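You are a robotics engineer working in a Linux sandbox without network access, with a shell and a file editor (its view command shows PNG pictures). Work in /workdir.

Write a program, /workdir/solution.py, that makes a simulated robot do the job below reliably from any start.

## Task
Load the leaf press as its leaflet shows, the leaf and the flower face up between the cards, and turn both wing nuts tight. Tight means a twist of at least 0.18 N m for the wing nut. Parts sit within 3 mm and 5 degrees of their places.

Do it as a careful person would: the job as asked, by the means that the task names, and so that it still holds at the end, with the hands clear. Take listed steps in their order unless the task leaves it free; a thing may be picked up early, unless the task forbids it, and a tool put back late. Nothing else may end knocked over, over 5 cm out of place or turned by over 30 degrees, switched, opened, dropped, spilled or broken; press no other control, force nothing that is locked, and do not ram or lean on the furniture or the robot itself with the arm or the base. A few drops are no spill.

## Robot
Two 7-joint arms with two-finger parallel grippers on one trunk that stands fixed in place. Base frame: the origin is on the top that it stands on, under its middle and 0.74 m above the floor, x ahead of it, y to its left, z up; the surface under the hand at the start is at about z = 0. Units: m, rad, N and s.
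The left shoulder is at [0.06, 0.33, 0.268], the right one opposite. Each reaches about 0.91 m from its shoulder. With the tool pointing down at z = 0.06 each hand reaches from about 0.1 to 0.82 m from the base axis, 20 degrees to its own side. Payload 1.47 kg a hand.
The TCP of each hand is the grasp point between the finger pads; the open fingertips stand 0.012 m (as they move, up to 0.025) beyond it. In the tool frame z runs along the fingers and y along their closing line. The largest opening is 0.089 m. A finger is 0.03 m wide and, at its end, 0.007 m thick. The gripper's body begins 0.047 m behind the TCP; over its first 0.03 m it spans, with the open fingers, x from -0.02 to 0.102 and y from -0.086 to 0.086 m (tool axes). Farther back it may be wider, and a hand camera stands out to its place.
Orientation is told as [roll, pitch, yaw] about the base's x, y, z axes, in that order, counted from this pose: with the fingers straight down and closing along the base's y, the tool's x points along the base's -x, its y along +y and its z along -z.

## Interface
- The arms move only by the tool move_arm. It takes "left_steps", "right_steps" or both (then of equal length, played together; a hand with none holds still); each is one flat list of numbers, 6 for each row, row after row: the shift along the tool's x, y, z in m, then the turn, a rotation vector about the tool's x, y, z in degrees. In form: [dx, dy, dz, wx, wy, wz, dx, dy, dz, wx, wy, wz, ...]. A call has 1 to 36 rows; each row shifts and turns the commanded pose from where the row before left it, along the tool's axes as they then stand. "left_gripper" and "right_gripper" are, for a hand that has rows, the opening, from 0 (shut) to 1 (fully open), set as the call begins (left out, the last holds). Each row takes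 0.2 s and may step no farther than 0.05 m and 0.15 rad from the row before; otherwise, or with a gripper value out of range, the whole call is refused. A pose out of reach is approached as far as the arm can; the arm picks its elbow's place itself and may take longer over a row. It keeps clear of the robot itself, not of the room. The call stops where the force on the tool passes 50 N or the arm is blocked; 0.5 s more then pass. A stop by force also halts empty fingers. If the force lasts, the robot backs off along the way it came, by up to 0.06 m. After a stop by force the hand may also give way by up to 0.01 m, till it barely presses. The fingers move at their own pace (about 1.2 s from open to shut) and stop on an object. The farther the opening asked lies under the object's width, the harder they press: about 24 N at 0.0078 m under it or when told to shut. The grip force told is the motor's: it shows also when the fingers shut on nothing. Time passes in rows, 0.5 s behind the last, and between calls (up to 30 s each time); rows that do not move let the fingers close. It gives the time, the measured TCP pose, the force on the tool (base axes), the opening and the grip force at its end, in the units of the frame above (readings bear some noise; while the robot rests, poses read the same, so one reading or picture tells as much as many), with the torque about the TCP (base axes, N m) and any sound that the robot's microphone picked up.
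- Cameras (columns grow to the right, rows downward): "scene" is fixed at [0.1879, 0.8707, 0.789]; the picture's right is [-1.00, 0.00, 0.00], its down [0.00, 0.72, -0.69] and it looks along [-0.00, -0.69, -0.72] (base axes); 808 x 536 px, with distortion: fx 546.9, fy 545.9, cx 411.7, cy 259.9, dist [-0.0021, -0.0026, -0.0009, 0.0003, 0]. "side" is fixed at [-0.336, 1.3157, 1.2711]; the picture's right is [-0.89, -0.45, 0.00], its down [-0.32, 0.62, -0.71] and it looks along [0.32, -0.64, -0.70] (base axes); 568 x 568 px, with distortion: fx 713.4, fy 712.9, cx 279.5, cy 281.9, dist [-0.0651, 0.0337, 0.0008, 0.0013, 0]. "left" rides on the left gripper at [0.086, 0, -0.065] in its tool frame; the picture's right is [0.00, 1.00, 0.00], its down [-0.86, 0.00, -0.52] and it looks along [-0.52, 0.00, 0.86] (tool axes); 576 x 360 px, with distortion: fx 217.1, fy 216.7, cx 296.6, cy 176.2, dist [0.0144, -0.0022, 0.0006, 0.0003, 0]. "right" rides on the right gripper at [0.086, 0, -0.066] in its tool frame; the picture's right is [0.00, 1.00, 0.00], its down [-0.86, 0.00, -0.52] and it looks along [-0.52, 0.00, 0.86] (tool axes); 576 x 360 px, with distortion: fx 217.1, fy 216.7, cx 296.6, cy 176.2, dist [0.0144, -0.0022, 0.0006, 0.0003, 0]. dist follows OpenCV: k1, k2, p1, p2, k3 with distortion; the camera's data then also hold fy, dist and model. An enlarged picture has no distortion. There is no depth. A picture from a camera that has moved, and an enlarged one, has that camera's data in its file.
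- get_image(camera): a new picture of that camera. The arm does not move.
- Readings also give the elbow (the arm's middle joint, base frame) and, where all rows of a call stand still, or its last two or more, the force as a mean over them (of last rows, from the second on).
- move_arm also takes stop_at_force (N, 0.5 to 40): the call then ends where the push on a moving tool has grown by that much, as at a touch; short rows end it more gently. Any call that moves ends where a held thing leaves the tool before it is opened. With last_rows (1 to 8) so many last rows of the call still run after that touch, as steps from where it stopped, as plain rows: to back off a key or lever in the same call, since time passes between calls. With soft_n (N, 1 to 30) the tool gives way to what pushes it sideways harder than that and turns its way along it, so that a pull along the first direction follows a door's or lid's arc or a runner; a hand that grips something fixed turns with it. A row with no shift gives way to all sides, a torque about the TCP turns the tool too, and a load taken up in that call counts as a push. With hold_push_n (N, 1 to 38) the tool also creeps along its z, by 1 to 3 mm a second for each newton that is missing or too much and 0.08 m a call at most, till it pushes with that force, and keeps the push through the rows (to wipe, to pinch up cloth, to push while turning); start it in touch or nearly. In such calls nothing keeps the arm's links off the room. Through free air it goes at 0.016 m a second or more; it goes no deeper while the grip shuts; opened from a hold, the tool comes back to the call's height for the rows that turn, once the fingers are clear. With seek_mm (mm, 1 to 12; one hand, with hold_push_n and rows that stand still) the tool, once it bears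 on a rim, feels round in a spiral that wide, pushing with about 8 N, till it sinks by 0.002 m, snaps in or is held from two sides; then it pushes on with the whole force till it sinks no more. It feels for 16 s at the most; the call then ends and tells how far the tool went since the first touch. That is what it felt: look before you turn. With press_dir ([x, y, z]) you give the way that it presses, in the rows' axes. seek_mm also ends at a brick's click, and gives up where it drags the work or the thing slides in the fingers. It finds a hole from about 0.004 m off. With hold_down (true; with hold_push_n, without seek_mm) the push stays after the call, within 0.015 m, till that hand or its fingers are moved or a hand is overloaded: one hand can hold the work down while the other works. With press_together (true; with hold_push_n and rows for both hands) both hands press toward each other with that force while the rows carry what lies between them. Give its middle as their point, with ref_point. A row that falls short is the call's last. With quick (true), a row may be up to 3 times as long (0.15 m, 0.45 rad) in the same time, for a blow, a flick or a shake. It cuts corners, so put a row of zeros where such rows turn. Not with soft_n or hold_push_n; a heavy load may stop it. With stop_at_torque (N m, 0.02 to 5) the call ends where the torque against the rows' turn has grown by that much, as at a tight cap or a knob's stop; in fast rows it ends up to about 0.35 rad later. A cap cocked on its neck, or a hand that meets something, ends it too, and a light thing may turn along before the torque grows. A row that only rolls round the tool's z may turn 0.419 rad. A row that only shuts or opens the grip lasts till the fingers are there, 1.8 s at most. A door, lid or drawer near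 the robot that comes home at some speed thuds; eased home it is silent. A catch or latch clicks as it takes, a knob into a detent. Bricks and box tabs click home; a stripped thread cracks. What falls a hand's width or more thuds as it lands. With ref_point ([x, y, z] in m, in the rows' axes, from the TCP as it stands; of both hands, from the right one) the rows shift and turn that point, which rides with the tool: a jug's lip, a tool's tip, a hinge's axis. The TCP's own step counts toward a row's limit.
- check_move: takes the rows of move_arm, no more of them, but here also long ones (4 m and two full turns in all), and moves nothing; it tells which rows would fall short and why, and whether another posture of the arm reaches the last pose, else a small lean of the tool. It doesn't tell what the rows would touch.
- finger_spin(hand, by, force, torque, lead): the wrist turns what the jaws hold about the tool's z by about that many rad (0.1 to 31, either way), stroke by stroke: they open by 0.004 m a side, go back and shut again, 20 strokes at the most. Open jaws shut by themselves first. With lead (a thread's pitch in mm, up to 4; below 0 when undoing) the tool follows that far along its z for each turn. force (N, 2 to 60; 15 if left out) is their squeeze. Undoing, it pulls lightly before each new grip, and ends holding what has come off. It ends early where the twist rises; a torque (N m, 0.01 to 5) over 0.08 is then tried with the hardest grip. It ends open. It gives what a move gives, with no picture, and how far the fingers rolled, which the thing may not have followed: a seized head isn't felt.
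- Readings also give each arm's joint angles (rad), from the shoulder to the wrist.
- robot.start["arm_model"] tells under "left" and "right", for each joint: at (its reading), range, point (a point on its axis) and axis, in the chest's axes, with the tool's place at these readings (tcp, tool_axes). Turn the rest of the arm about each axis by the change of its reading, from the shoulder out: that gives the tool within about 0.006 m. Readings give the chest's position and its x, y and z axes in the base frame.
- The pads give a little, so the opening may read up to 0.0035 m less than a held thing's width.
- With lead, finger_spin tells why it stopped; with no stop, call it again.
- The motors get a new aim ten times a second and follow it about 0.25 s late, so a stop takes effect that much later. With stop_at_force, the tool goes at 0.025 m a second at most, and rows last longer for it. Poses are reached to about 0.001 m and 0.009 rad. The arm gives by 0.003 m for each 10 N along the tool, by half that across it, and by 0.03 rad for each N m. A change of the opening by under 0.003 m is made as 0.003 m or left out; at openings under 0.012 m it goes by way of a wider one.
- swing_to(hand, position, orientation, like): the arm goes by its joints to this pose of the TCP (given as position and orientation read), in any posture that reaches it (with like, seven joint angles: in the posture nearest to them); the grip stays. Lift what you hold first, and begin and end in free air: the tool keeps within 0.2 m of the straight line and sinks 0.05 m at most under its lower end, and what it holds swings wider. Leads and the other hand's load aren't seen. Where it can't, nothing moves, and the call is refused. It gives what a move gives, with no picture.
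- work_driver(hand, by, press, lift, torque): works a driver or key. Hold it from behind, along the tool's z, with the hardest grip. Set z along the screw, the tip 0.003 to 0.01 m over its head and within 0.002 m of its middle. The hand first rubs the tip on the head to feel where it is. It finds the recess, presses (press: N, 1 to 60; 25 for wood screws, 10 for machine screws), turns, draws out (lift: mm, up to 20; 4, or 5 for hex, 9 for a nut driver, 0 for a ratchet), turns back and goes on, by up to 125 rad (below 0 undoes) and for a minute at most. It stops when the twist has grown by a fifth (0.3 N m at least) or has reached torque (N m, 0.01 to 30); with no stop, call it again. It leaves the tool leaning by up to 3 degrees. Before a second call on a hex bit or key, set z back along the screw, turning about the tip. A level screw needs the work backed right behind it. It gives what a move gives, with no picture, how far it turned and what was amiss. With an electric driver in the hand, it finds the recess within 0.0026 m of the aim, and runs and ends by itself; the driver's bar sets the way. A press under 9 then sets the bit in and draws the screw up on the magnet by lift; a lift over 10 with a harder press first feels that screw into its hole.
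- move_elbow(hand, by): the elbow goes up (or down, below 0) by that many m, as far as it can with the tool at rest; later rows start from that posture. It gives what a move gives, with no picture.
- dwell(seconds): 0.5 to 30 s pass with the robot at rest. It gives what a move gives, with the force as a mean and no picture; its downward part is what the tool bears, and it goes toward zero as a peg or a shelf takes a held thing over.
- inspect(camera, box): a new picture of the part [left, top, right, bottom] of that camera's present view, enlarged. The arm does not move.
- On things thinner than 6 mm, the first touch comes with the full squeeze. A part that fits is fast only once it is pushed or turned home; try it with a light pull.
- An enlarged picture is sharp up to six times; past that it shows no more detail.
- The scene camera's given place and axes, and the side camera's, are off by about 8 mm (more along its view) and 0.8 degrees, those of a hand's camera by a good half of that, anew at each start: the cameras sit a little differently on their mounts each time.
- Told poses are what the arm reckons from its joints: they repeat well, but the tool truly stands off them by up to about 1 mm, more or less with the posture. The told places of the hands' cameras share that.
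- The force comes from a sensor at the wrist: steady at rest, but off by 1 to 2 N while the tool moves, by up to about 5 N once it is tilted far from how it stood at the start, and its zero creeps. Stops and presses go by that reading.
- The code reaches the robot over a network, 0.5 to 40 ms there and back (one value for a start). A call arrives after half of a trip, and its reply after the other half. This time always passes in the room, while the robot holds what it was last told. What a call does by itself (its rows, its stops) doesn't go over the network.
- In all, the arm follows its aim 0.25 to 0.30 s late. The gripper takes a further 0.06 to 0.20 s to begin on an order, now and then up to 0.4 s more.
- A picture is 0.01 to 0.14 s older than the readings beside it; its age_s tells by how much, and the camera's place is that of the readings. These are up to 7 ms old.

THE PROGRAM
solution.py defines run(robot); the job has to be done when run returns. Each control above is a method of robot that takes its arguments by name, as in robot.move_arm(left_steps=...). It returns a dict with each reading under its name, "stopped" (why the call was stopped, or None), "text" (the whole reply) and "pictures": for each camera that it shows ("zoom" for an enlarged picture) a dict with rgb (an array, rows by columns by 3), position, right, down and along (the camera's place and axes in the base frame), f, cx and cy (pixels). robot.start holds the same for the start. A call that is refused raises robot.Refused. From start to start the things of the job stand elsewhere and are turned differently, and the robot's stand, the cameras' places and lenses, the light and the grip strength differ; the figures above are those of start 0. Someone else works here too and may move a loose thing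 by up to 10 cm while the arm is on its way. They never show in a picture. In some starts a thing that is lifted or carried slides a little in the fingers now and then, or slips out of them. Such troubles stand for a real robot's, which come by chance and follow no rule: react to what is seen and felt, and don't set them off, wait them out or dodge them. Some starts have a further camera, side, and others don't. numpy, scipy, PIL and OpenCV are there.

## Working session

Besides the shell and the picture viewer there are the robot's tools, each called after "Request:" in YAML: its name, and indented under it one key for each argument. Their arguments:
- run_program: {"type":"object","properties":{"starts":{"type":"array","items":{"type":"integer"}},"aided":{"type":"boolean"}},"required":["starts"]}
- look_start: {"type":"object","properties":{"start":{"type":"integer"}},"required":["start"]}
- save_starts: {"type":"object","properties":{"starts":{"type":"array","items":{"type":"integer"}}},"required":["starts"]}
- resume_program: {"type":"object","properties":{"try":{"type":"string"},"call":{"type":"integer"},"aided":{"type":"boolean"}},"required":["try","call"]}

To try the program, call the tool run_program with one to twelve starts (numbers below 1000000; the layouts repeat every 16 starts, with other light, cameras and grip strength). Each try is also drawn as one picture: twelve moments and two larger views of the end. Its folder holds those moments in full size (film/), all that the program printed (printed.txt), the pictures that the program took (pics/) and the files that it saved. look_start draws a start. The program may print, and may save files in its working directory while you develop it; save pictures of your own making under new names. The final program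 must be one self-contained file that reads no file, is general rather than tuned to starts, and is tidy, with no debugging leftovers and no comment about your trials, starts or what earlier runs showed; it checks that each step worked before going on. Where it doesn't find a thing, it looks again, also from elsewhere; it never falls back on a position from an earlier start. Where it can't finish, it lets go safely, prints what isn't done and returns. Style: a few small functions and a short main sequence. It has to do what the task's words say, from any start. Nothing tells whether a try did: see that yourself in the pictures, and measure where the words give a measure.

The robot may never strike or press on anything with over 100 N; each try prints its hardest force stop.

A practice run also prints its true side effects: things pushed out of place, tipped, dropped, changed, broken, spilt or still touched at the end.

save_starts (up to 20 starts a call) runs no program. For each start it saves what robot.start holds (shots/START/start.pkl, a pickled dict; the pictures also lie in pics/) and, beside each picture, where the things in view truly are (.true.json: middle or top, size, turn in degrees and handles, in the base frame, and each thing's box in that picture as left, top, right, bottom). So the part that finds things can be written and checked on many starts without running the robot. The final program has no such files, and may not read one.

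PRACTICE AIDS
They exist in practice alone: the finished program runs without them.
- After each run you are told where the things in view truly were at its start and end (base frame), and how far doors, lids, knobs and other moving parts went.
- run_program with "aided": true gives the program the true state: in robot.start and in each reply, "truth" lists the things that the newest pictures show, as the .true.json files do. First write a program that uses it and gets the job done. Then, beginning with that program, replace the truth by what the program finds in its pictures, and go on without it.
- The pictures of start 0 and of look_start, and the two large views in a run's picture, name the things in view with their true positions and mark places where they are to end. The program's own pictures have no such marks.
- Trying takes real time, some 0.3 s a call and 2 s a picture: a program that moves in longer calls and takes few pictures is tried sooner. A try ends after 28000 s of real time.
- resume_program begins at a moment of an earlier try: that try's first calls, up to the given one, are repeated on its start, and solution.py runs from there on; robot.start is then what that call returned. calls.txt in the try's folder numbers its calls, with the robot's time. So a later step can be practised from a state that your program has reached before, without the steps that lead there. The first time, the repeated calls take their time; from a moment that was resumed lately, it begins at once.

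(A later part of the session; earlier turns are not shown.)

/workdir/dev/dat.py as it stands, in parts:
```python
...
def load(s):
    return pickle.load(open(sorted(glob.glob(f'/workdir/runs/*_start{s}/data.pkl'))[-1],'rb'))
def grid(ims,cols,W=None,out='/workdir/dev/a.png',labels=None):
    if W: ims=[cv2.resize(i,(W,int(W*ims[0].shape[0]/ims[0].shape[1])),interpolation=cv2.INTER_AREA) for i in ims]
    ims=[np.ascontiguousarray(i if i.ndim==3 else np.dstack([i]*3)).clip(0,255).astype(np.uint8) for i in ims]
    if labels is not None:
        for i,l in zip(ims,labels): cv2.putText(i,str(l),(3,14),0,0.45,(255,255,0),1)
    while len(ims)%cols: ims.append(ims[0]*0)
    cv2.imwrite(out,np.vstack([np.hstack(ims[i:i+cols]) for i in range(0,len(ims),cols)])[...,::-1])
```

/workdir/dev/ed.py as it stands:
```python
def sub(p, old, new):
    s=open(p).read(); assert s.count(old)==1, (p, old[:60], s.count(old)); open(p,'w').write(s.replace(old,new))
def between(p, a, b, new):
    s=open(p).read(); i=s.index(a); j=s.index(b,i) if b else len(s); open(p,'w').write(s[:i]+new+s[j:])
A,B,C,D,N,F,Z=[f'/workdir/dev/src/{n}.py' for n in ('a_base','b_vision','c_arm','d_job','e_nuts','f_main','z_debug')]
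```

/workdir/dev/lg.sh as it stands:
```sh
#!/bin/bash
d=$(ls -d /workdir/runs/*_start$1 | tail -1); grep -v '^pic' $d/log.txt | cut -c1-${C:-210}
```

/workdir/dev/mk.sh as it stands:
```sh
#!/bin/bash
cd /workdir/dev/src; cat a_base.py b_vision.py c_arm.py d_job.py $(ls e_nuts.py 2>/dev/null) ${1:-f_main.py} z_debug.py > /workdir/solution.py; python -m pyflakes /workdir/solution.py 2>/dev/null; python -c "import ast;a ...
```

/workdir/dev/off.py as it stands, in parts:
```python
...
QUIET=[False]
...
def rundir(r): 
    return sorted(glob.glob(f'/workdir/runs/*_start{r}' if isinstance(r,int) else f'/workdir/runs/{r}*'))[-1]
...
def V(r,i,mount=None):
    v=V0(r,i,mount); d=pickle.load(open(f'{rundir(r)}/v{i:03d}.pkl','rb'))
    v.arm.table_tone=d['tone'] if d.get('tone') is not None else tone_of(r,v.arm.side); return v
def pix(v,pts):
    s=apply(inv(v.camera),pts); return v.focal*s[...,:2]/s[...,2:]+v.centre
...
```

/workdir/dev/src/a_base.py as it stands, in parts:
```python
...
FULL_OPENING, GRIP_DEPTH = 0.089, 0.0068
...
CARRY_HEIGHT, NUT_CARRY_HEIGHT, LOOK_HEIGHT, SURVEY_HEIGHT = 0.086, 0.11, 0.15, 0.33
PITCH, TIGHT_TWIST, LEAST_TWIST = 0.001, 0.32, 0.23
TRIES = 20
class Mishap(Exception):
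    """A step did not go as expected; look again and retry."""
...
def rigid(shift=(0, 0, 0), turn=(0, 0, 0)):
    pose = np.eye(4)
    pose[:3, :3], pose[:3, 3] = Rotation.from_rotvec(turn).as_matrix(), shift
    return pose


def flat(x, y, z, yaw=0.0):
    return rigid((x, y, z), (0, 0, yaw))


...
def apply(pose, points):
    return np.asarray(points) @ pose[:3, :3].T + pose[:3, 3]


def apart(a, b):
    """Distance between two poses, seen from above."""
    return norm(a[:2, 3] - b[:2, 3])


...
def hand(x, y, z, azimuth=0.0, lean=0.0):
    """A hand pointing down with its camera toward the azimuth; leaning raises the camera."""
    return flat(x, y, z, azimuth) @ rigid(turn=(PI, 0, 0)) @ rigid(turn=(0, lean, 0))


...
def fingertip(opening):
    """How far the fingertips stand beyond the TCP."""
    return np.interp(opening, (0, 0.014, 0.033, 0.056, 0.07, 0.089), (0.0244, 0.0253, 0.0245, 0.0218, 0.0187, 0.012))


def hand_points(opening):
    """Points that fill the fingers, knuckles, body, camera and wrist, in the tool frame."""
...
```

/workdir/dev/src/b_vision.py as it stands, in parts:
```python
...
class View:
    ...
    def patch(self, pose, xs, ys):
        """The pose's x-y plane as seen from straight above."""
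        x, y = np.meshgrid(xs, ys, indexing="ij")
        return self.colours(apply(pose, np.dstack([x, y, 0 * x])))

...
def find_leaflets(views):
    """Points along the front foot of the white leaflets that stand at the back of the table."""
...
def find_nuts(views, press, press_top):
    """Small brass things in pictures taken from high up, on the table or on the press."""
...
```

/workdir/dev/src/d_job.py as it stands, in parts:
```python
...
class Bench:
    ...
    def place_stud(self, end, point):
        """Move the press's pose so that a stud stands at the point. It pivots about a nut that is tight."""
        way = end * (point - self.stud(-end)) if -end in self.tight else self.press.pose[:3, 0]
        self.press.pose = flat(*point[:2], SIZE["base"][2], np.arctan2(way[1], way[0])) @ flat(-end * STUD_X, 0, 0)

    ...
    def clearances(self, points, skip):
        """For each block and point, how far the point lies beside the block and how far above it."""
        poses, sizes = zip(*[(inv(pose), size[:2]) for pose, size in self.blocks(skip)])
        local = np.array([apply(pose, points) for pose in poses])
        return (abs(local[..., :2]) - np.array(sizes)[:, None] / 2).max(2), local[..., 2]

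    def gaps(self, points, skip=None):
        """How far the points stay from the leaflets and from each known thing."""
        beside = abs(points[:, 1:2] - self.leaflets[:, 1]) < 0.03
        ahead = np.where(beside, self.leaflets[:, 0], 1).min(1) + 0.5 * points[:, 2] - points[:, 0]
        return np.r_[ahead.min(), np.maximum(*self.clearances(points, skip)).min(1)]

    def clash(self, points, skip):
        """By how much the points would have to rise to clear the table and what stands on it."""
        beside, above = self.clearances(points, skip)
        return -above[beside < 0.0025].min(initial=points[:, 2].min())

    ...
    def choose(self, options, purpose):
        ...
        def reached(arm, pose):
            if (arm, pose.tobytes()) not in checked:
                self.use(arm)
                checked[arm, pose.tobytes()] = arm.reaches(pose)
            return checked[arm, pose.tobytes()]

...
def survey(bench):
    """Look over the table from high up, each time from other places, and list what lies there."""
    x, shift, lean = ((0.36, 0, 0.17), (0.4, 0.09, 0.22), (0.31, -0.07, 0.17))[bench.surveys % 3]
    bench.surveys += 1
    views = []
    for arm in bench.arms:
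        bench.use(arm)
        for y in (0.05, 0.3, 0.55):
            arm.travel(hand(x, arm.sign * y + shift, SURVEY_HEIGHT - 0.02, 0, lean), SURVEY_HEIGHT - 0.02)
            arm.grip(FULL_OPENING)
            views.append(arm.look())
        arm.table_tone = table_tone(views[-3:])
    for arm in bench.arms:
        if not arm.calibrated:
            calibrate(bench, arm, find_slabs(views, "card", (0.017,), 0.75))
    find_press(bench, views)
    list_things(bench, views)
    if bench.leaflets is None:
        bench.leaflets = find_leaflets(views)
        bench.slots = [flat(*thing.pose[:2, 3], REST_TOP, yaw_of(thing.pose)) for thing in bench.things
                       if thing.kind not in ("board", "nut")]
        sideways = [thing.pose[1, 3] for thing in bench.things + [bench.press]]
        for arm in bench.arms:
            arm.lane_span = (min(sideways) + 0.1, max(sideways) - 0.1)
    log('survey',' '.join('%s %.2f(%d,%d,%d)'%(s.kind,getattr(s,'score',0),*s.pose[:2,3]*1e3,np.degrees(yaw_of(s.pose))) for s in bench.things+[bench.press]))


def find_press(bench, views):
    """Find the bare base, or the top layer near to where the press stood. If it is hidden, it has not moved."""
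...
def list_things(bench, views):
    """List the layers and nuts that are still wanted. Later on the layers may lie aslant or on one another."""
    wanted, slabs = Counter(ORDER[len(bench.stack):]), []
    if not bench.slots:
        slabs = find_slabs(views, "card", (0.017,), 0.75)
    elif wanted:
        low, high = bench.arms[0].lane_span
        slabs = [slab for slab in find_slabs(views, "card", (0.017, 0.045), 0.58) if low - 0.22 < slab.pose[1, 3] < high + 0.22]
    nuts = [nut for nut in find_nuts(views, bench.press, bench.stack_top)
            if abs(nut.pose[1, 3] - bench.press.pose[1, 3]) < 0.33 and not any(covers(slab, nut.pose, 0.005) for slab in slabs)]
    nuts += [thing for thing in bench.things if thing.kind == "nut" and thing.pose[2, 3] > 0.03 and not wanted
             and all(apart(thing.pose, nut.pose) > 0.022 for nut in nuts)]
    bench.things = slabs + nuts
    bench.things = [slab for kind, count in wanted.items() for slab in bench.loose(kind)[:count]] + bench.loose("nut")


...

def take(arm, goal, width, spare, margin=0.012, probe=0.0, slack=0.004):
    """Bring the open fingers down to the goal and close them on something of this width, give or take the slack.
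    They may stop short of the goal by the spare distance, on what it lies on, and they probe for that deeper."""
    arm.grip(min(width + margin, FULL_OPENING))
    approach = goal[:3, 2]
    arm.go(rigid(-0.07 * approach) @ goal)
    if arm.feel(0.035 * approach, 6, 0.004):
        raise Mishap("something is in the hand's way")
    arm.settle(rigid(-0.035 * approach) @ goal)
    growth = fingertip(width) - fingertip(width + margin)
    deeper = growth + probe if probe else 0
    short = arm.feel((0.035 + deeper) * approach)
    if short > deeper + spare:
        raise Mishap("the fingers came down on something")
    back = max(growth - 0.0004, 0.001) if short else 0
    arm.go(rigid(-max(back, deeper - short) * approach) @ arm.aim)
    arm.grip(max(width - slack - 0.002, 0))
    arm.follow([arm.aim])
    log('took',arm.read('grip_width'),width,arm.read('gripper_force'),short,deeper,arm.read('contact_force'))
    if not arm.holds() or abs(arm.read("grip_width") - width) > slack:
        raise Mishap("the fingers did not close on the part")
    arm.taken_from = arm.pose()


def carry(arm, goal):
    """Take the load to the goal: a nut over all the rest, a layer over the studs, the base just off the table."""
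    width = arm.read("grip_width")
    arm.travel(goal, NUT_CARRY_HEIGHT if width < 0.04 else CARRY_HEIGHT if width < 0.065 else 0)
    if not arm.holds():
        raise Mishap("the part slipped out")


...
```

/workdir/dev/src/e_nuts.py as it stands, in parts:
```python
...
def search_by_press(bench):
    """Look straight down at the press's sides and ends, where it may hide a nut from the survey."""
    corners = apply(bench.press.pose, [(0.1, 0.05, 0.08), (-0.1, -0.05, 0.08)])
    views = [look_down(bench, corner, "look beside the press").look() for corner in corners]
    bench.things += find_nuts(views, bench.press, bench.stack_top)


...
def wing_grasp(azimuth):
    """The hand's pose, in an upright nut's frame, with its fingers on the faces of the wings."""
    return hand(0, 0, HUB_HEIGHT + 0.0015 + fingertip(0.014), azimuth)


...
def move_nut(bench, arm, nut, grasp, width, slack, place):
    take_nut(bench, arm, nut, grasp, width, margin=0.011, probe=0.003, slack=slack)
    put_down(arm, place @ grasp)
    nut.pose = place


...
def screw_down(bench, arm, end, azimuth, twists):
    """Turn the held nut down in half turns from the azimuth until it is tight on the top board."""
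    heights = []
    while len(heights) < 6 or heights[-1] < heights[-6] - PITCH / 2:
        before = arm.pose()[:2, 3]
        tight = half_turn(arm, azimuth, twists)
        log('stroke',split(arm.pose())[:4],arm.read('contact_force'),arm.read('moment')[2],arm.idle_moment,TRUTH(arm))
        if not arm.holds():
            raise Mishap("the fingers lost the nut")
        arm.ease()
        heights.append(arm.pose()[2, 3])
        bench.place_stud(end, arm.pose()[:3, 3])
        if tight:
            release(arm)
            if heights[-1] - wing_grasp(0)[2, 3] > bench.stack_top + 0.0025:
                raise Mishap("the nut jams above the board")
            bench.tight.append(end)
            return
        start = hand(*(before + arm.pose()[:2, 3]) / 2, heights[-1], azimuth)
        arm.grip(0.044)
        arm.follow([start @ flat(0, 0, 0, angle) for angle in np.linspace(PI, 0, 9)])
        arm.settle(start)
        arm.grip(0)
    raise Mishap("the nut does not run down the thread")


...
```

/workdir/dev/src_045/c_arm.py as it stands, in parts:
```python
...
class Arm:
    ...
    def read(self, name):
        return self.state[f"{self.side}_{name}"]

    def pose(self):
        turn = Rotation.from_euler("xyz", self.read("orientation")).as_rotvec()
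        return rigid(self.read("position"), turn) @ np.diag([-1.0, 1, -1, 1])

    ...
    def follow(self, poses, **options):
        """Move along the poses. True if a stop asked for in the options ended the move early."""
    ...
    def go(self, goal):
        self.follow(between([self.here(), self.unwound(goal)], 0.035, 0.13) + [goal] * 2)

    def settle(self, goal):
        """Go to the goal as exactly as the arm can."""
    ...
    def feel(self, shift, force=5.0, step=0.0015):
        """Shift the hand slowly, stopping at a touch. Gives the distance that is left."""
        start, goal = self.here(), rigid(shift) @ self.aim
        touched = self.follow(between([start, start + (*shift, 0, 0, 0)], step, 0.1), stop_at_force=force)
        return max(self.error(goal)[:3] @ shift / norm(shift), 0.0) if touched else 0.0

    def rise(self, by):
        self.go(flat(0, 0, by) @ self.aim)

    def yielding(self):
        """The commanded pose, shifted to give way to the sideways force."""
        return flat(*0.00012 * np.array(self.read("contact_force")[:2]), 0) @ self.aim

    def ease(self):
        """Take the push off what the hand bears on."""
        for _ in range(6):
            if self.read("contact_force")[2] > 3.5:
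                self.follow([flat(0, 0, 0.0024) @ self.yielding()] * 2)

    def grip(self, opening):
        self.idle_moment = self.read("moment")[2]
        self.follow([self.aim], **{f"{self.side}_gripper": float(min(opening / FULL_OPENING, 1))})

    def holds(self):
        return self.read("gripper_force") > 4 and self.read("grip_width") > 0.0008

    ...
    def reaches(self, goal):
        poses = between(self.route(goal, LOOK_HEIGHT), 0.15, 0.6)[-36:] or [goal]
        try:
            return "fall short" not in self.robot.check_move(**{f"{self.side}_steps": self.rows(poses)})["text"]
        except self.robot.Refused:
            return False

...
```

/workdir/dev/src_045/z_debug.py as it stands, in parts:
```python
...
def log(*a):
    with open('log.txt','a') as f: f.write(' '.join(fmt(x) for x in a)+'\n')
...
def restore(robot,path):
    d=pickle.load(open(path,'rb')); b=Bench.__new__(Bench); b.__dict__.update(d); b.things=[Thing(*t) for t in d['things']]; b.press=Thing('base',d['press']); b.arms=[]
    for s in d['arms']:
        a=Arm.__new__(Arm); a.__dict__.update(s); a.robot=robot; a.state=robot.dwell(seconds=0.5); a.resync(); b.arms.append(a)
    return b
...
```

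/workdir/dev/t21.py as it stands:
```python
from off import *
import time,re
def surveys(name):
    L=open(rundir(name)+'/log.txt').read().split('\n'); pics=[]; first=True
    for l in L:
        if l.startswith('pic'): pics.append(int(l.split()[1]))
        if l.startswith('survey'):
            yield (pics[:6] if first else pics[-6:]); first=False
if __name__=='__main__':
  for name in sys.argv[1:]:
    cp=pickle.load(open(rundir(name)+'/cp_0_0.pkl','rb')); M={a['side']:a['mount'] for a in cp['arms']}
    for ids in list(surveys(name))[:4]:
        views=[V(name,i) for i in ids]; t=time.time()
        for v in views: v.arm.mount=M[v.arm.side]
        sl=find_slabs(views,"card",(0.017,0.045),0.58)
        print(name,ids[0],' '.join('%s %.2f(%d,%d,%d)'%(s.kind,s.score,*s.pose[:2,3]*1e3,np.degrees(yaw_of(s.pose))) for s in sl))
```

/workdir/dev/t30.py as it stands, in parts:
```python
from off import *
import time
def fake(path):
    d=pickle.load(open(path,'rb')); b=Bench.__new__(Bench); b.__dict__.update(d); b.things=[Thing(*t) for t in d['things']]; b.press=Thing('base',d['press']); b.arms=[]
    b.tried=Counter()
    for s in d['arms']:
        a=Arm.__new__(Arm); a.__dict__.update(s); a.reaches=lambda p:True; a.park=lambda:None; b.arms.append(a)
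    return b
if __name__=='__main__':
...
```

```bash
cd /workdir/dev; cat > src/m_t.py <<'EOF'


def run(robot):
    bench = restore(robot, '/workdir/runs/051_start94/cp_6_0.pkl')
    arm = bench.arms[0]
    def truth():
        return min((t for t in arm.state['truth'] if t['name'] == 'wing nut'), key=lambda t: norm(np.array(t['centre'][:2]) - (0.272, 0.05)))
    for variant in 'BCDBCDBCD':
        arm.grip(0.046); arm.go(flat(0, 0, 0.09 - arm.aim[2, 3]) @ arm.aim)
        t = truth(); az = np.radians(t['yaw'] + 90)
        if t['tilt'] < 60: log('upright'); break
        goal = flat(*t['centre'][:2], 0.052, az) @ hand(0.0135, 0, 0.019)
        arm.settle(flat(0, 0, 0.015) @ goal)
        arm.feel((0, 0, -0.02)); z = arm.pose()[2, 3]
        arm.go(flat(0, 0, {'B': 0.0015, 'C': 0.0, 'D': 0.0}[variant]) @ arm.aim)
        stops = 0
        for w in {'B': (0.0355, 0.0315, 0.027), 'C': (0.027,), 'D': (0.0355, 0.0315, 0.027)}[variant]:
            try: arm.grip(w)
            except Mishap: stops += 1
        with suppress(Mishap): arm.follow([arm.aim] * 3)
        z2 = arm.pose()[2, 3]; f = arm.read('contact_force')[2]
        with suppress(Mishap): arm.rise(0.006)
        log('RES', variant, t['foot_top_z'], t['tilt'], z, z2, f, stops, arm.holds(), arm.read('grip_width'), truth()['centre'], truth()['foot_top_z'])
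        with suppress(Mishap): arm.rise(-0.0055)
EOF
./mk.sh m_t.py
```

```text
(no output)
```

Request:
resume_program:
  try: "051_start94"
  call: 591
  aided: true

```text
start 94: the program ran to its end; ended at 1092 s after 99 calls; force stops 0; side effects: press board is still touched; press nut1 is still touched; picture: runs/055_start94/film.png
truly, at the start (base frame, m): press base middle [0.272, 0.047, 0.027], turned -92.0 degrees; corrugated card middle [0.339, 0.314, 0.016], turned 0.0 degrees; leaf blotter middle [0.221, -0.212, 0.016], turned -11.0 degrees; corrugated card middle [0.34, 0.4, 0.016], turned 0.0 degrees; flower blotter middle [0.339, 0.228, 0.016], turned 0.0 degrees; corrugated card middle [0.237, -0.127, 0.016], turned -11.0 degrees; top board middle [0.403, 0.533, 0.019], turned -125.0 degrees; wing nut middle [0.355, 0.117, 0.007], turned -133.0 degrees; wing nut middle [0.383, 0.0, 0.007], turned 137.0 degrees; long slatted rest middle [0.339, 0.357, 0.007], turned -90.0 degrees; leaf press leaflet middle [0.587, 0.146, 0.133], turned -80.0 degrees; short slatted rest middle [0.229, -0.17, 0.007], turned -101.0 degrees; root brew flagon middle [0.377, -0.375, 0.068], turned -90.0 degrees; airlock bell middle [0.252, -0.325, 0.016], turned -90.0 degrees
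truly, at the end (base frame, m): press base middle [0.273, 0.047, 0.027], turned -92.0 degrees; corrugated card middle [0.273, 0.047, 0.025], turned -92.0 degrees; leaf blotter middle [0.273, 0.047, 0.021], turned 88.0 degrees; corrugated card middle [0.274, 0.047, 0.032], turned -92.0 degrees; flower blotter middle [0.273, 0.046, 0.028], turned 88.0 degrees; corrugated card middle [0.274, 0.047, 0.018], turned 88.0 degrees; top board middle [0.274, 0.046, 0.04], turned 88.0 degrees; wing nut middle [0.276, 0.051, 0.053], turned 153.0 degrees; wing nut middle [0.383, 0.0, 0.007], turned 137.0 degrees; short slatted rest middle [0.229, -0.17, 0.007], turned -101.0 degrees; flower brew flagon middle [0.377, -0.805, 0.068], turned -90.0 degrees; leaf press leaflet middle [0.587, 0.146, 0.133], turned -80.0 degrees; long slatted rest middle [0.339, 0.357, 0.007], turned -90.0 degrees; red airlock middle [0.417, -0.552, 0.051], turned -90.0 degrees; airlock bell middle [0.252, -0.325, 0.016], turned -90.0 degrees; airlock block middle [0.417, -0.59, 0.017], turned -90.0 degrees
```

```bash
cd /workdir/dev; C=300 ./lg.sh 94 | grep -v '^ \*'
```

```text
RES B [0.04 0.064] 90 0.0687 0.0704 1.6 0 True 0.0319 [0.273 0.053 0.058] [0.046 0.07]
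RES C [0.04 0.064] 90 0.0692 0.0701 3.2 0 True 0.0319 [0.274 0.054 0.056] [0.044 0.069]
RES D [0.04 0.064] 90 0.0687 0.0703 5.6 0 True 0.0319 [0.274 0.054 0.056] [0.044 0.069]
RES B [0.04 0.064] 90 0.069 0.0703 1.4 0 True 0.0319 [0.275 0.053 0.058] [0.046 0.07]
RES C [0.04 0.064] 90 0.0691 0.0705 5.1 0 True 0.0319 [0.276 0.053 0.057] [0.044 0.069]
RES D [0.04 0.064] 90 0.0687 0.0703 3.8 0 True 0.0319 [0.276 0.053 0.056] [0.044 0.069]
RES B [0.04 0.064] 90 0.069 0.0745 2.2 1 False 0.0262 [0.274 0.052 0.052] [0.04 0.064]
RES C [0.04 0.064] 90 0.0691 0.0705 3.5 0 True 0.0319 [0.274 0.052 0.057] [0.045 0.069]
RES D [0.04 0.064] 90 0.0688 0.0703 4.1 0 True 0.0319 [0.275 0.052 0.057] [0.045 0.069]
```

```bash
cd /workdir/dev; grep -v '^pic' /workdir/runs/051_start94/log.txt | awk '/DROPPED 2780/{on=1} on' | awk '/action fit_on/{on=1} on' | grep -vE '^(choose look|survey|nut 0 |action)' | sed -E 's/ +/ /g; s/stopped in row ([0-9]+) \([a-z]+ hand\)/r\1/; s/the force on the tool changed.*/touch/; s/; the comm.*//' | cut -c1-150
```

```text
nut 0.8177 [0.2687 0.053 0.045 ] 81.82 [0. 0. 1.]
took 0.003 0.003 25.2 0 0 [0.4 0.6 1.4]
held [ 0.0041 -0.0369 34.7002]
stud 0.9875 0.9 -0.1
 * 2974 right [ 0.2647 -0.0322 0.0857 2.3566 -0. 0.002 ] [0.5 0.3 1.4] elb 0.5649 r9: touch
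sunk 0.003 [-1.5 -2.7 8.8] [[[0.268 0.054] -92] [[0.264 -0.032] 135]]
stroke [ 0.2651 -0.0318 0.0849 -0.7816] [-1.6 -0.7 13.7] 0.05 0.03 [[[0.268 0.054] -92] [[0.264 -0.032] -45]]
stroke [ 0.2652 -0.0324 0.0848 -0.7806] [0.7 -1.2 13.2] 0.04 0.02 [[[0.268 0.054] -92] [[0.265 -0.032] 136]]
stroke [ 0.2649 -0.0332 0.0842 -0.7886] [0.1 -0.8 11.7] 0.05 0.03 [[[0.267 0.053] -92] [[0.264 -0.033] -45]]
stroke [ 0.2645 -0.0336 0.0852 -0.7926] [1.3 0 12.3] 0.04 0.01 [[[0.267 0.053] -92] [[0.264 -0.033] 135]]
stroke [ 0.2648 -0.0352 0.0859 -0.7836] [-1.4 -0.3 11.9] 0.05 0.02 [[[0.267 0.051] -92] [[0.264 -0.035] -45]]
stroke [ 0.2641 -0.0351 0.0851 -0.7766] [-1.3 -0.5 12] 0.05 0.02 [[[0.267 0.051] -93] [[0.264 -0.035] 136]]
MISHAP N2 the nut does not run down the thread
nut 0.8218 [ 0.2616 -0.0355 0.045 ] 135.1 [0. 0. 1.]
stud 0.9926 -0.6 0.4
choose take a nut on its stud left 0.07753 [ 0.2616 -0.0355 0.0808 0. -0. 0. ] 7
 * 3224 left [ 0.2615 -0.0359 0.0825 -0.7836 0.003 0.002 ] [0.8 0.8 2] elb 0.5561 r24: touch
took 0.003 0.003 26.1 0.0017 0 [0.8 0.6 1.3]
 step 2.281 0.03 [-2.9 4.9 25.6] [[[0.267 0.048] -93] [[0.262 -0.038] 131]]
 step 2.201 -0.01 [-1.4 5.2 25.1] [[[0.267 0.048] -93] [[0.263 -0.038] 126]]
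 step 2.121 0.03 [-1.7 4.3 26.5] [[[0.267 0.048] -93] [[0.263 -0.038] 121]]
stroke [ 0.2628 -0.0371 0.0824 3.1376] [1.5 -0.1 13.4] 0.02 0 [[[0.267 0.048] -93] [[0.262 -0.038] 0]]
stroke [ 0.2609 -0.0343 0.0818 3.1416] [-0.3 2 13] 0.02 0 [[[0.266 0.051] -93] [[0.261 -0.035] 180]]
stroke [ 0.2605 -0.0334 0.0812 -3.1416] [-0.8 0.2 12.5] 0.03 0 [[[0.266 0.052] -93] [[0.261 -0.034] 0]]
stroke [ 0.262 -0.0324 0.0815 -3.1346] [0 1.1 13.4] 0.02 0 [[[0.266 0.053] -93] [[0.261 -0.033] -180]]
stroke [ 0.2616 -0.0322 0.0827 -3.1396] [1.2 0.4 12] 0.03 0 [[[0.266 0.053] -93] [[0.261 -0.033] 0]]
stroke [ 0.2611 -0.0314 0.0821 3.1416] [0.7 0.4 12] 0.03 0 [[[0.266 0.054] -93] [[0.261 -0.032] 180]]
MISHAP N2 the nut does not run down the thread
nut 0.8292 [ 0.2604 -0.03 0.045 ] -1.17 [0. 0. 1.]
stud 0.9902 0.2 -1.2
choose take a nut on its stud right 0.06087 [ 0.2604 -0.03 0.0808 3.1416 -0. -0. ] 7
took 0.003 0.003 25.5 0 0 [0.8 1 0.8]
 step 3.048 0.02 [-2 -2.4 23.2] [[[0.266 0.057] -93] [[0.261 -0.029] 175]]
 step 2.967 0.02 [-2.8 -3.3 25.9] [[[0.266 0.057] -93] [[0.261 -0.028] 170]]
 step 2.886 0.01 [-0.8 -3 24.5] [[[0.266 0.058] -93] [[0.261 -0.028] 166]]
 step 1.688 0.25 [3.1 2.2 12.3] [[[0.267 0.057] -94] [[0.261 -0.029] 97]]
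 step 1.611 0.28 [-0.9 -1.8 25.7] [[[0.267 0.057] -94] [[0.261 -0.028] 93]]
 step 1.533 0.32 [-1 -3.3 28] [[[0.267 0.058] -94] [[0.261 -0.028] 89]]
 step 1.454 0.44 [0.2 -0.6 24.8] [[[0.268 0.058] -94] [[0.261 -0.028] 84]]
stroke [ 0.2622 -0.0279 0.0794 1.4535] [0.2 -0.6 24.8] 0.47 0.03 [[[0.268 0.058] -94] [[0.261 -0.028] 84]]
DONE N2 3396 3487
```

```bash
cd /workdir/dev; cat > e5.py <<'EOF'
from ed import *
between(C,'    def ease(self):','    def grip(','''    def ease(self):
        """Take the push off what the hand bears on."""
        for _ in range(4):
            push = self.read("contact_force")[2]
            if push > 3.5:
                self.follow([flat(0, 0, 0.00028 * (push - 2)) @ self.yielding()] * 3)

''')
between(D,'    def gaps(self','    def clash(','''    def leeway(self, points):
        """How far the points stay in front of the leaflets, which lean back."""
        beside = abs(points[:, 1:2] - self.leaflets[:, 1]) < 0.03
        return (np.where(beside, self.leaflets[:, 0], 1).min(1) + 0.5 * points[:, 2] - points[:, 0]).min()

    def gaps(self, points, skip=None):
        """How far the points stay from the leaflets and from each known thing."""
        return np.r_[self.leeway(points), np.maximum(*self.clearances(points, skip)).min(1)]

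''')
sub(D,'''checked[arm, pose.tobytes()] = arm.reaches(pose)''','''checked[arm, pose.tobytes()] = self.leeway(apply(pose, hand_points(0.05))) > -0.01 and arm.reaches(pose)''')
sub(D,'''    find_press(bench, views)
    list_things(bench, views)
    if bench.leaflets is None:
        bench.leaflets = find_leaflets(views)
''','''    find_press(bench, views)
    if not bench.slots:
        bench.leaflets = find_leaflets(views)
    list_things(bench, views)
    if not bench.slots:
''')
sub(D,'''    bench.things = slabs + nuts
''','''    bench.things = [thing for thing in slabs + nuts if bench.leeway(thing.pose[None, :3, 3]) > 0]
''')
sub(N,'''    bench.things += find_nuts(views, bench.press, bench.stack_top)''','''    bench.things += [nut for nut in find_nuts(views, bench.press, bench.stack_top) if apart(nut.pose, bench.press.pose) < 0.16]''')
between(D,'def take(arm','def carry(','''def take(arm, goal, width, spare, margin=0.012, probe=0.0, slack=0.004, graze=False):
    """Bring the open fingers down to the goal and close them on something of this width, give or take the slack.
    They may stop short of the goal by the spare distance, on what it lies on, and they probe for that deeper.
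    To graze, they stay in touch with it as they close."""
    arm.grip(min(width + margin, FULL_OPENING))
    approach = goal[:3, 2]
    arm.go(rigid(-0.07 * approach) @ goal)
    if arm.feel(0.035 * approach, 6, 0.004):
        raise Mishap("something is in the hand's way")
    arm.settle(rigid(-0.035 * approach) @ goal)
    growth = fingertip(width) - fingertip(width + margin)
    deeper = growth + probe if probe else 0
    short = arm.feel((0.035 + deeper) * approach)
    if short > deeper + spare:
        raise Mishap("the fingers came down on something")
    if not (graze and short):
        back = max(growth - 0.0004, 0.001) if short else 0
        arm.go(rigid(-max(back, deeper - short) * approach) @ arm.aim)
    with suppress(Mishap):
        arm.grip(max(width - slack - 0.002, 0))
    arm.follow([arm.aim])
    log('took',arm.read('grip_width'),width,arm.read('gripper_force'),short,deeper,arm.read('contact_force'))
    if not arm.holds() or abs(arm.read("grip_width") - width) > slack:
        raise Mishap("the fingers did not close on the part")
    arm.taken_from = arm.pose()


''')
sub(N,'probe=0.003, slack=slack)','probe=0.003, slack=slack, graze=True)')
sub(N,'''    heights = []
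    while len(heights) < 6 or heights[-1] < heights[-6] - PITCH / 2:
''','''    for _ in range(MOST_STROKES):
''')
sub(N,'''        heights.append(arm.pose()[2, 3])
        bench.place_stud(end, arm.pose()[:3, 3])
''','''        after = arm.pose()[:3, 3]
        bench.place_stud(end, after)
''')
sub(N,'''heights[-1] - wing_grasp(0)[2, 3]''','''after[2] - wing_grasp(0)[2, 3]''')
sub(N,'''hand(*(before + arm.pose()[:2, 3]) / 2, heights[-1], azimuth)''','''hand(*(before + after[:2]) / 2, after[2], azimuth)''')
sub(A,'PITCH, TIGHT_TWIST, LEAST_TWIST = 0.001, 0.32, 0.23','TIGHT_TWIST, LEAST_TWIST, MOST_STROKES = 0.32, 0.23, 20')
EOF
python e5.py; ./mk.sh; python - <<'EOF'
from off import *
from t30 import fake
QUIET[0]=True
# leeway of the true things in all first surveys
for d in sorted(glob.glob('/workdir/runs/045_start*'))+sorted(glob.glob('/workdir/runs/051_start*'))+sorted(glob.glob('/workdir/runs/042_start*')):
    b=fake(d+'/cp_0_0.pkl'); print(d[-12:], min(round(b.leeway(t.pose[None,:3,3]),3) for t in b.things), b.leaflets[:,0].min().round(3), round(b.leeway(np.array([[0.594,-0.308,0]])),3))
EOF
```

```text
045_start112 0.098 0.508 -0.064
045_start113 0.182 0.5 -0.064
045_start114 0.122 0.52 -0.064
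045_start115 0.098 0.456 -0.064
045_start116 0.085 0.512 -0.064
045_start117 0.095 0.508 -0.082
045_start118 0.105 0.504 -0.064
045_start119 0.13 0.5 -0.064
051_start106 0.166 0.472 -0.094
051_start107 0.176 0.496 -0.064
051_start111 0.116 0.512 -0.064
/051_start94 0.133 0.496 -0.064
/042_start88 0.101 0.52 -0.064
/042_start89 0.086 0.512 -0.064
/042_start91 0.173 0.496 -0.064
/042_start92 0.124 0.484 -0.074
```

```bash
cd /workdir/dev; python - <<'EOF'
from off import *
from t21 import surveys
QUIET[0]=True
for r in ('051_start94','051_start107','051_start111','051_start106','045_start119','040_start72','040_start73','040_start77'):
    out=[]
    for ids in list(surveys(r))[:7]:
        L=find_leaflets([V(r,i) for i in ids]); out.append('%.3f(%.2f)'%tuple(L[L[:,0].argmin()]))
    print(r,*out)
EOF
```

```text
051_start94 0.496(0.17) 0.472(0.26) 0.468(0.29) 0.492(0.15) 0.472(0.26) 0.468(0.29) 0.496(0.14)
051_start107 0.496(-0.02) 0.460(-0.10) 0.452(0.02) 0.496(0.07) 0.484(0.70) 0.456(-0.02) 0.496(-0.02)
051_start111 0.516(-0.09) 0.512(-0.09) 0.530(-0.40) 0.512(-0.09) 0.512(-0.09)
051_start106 0.428(0.07) 0.440(-0.09) 0.484(0.04) 0.472(0.01) 0.440(-0.09) 0.484(0.01)
045_start119 0.500(-0.15) 0.504(-0.10) 0.504(-0.13)
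040_start72 0.512(-0.19) 0.512(-0.02) 0.468(-0.16) 0.520(-0.03) 0.512(-0.17) 0.468(-0.16) 0.520(-0.03)
040_start73 0.516(0.12) 0.492(0.24) 0.492(0.29) 0.508(0.17) 0.492(0.25) 0.492(0.25) 0.504(0.17)
040_start77 0.508(-0.24) 0.516(-0.04) 0.472(0.02) 0.512(0.07) 0.516(-0.04) 0.472(0.02) 0.512(0.07)
```

```bash
cd /workdir/dev; python - <<'EOF'
from off import *
from t21 import surveys
QUIET[0]=True
r='051_start107'; S=list(surveys(r)); ims=[]
cp=pickle.load(open(rundir(r)+'/cp_0_0.pkl','rb')); M={a['side']:a['mount'] for a in cp['arms']}
for ids in S[:3]:
    v=V(r,ids[3]); v.arm.mount=M[v.arm.side]
    xs,ys=np.arange(0.62,0.3,-0.001),np.arange(0.25,-0.25,-0.001)
    im=np.nan_to_num(v.patch(flat(0,0,0),xs,ys)).astype(np.uint8).copy()
    for x,y in find_leaflets([v]): cv2.circle(im,(int((0.25-y)*1000),int((0.62-x)*1000)),2,(255,0,0),-1)
    ims.append(im)
from PIL import Image; Image.fromarray(np.hstack(ims)).save('a.png')
EOF
```

```text
(no output)
```

View /workdir/dev/a.png

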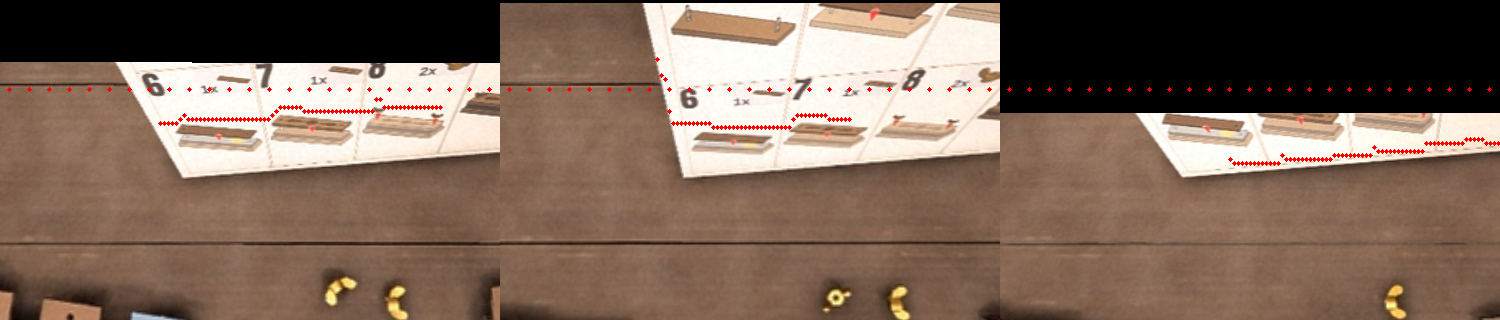

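```bash
cd /workdir/dev; python - <<'EOF'
from off import *
v=V('051_start107',3); print([t for t in v.truth if 'leaflet' in t['name']])
v=V('051_start107',2); print([t for t in v.truth if 'leaflet' in t['name']])
from t21 import surveys
r='051_start107'; S=list(surveys(r))
cp=pickle.load(open(rundir(r)+'/cp_0_0.pkl','rb')); M={a['side']:a['mount'] for a in cp['arms']}
ims=[]
for i in (S[0][0],S[1][3],S[1][0]):
    v=V(r,i); v.arm.mount=M[v.arm.side]; t=[t for t in V(r,3).truth if t['name']=='leaf press leaflet'][0]
    im=v.rgb.astype(np.uint8).copy(); P=flat(*t['centre'][:2],0,np.radians(t['yaw'])); sx,sy,sz=t['size']
    for sl,col in ((0.36,(255,0,0)),(0.5,(0,255,0)),(0.7,(0,0,255))):
        for a in (1,-1):
            p=pix(v,apply(P,[(a*sx/2,-sy/2+sl*z,z) for z in (0,0.2)])); cv2.line(im,*[tuple(np.round(q).astype(int)) for q in p],col,1,cv2.LINE_AA)
    ims.append(im)
grid(ims,2,750)
EOF
```

```text
[{'name': 'leaf press leaflet', 'centre': [0.556, -0.135, 0.133], 'size': [0.42, 0.193, 0.265], 'yaw': -85.0, 'tilt': 0, 'foot_top_z': [0.0, 0.265]}, {'name': 'drying safe leaflet', 'centre': [0.571, 0.9, 0.133], 'size': [0.42, 0.193, 0.265], 'yaw': -90.0, 'tilt': 0, 'foot_top_z': [0.0, 0.265]}]
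[]
```

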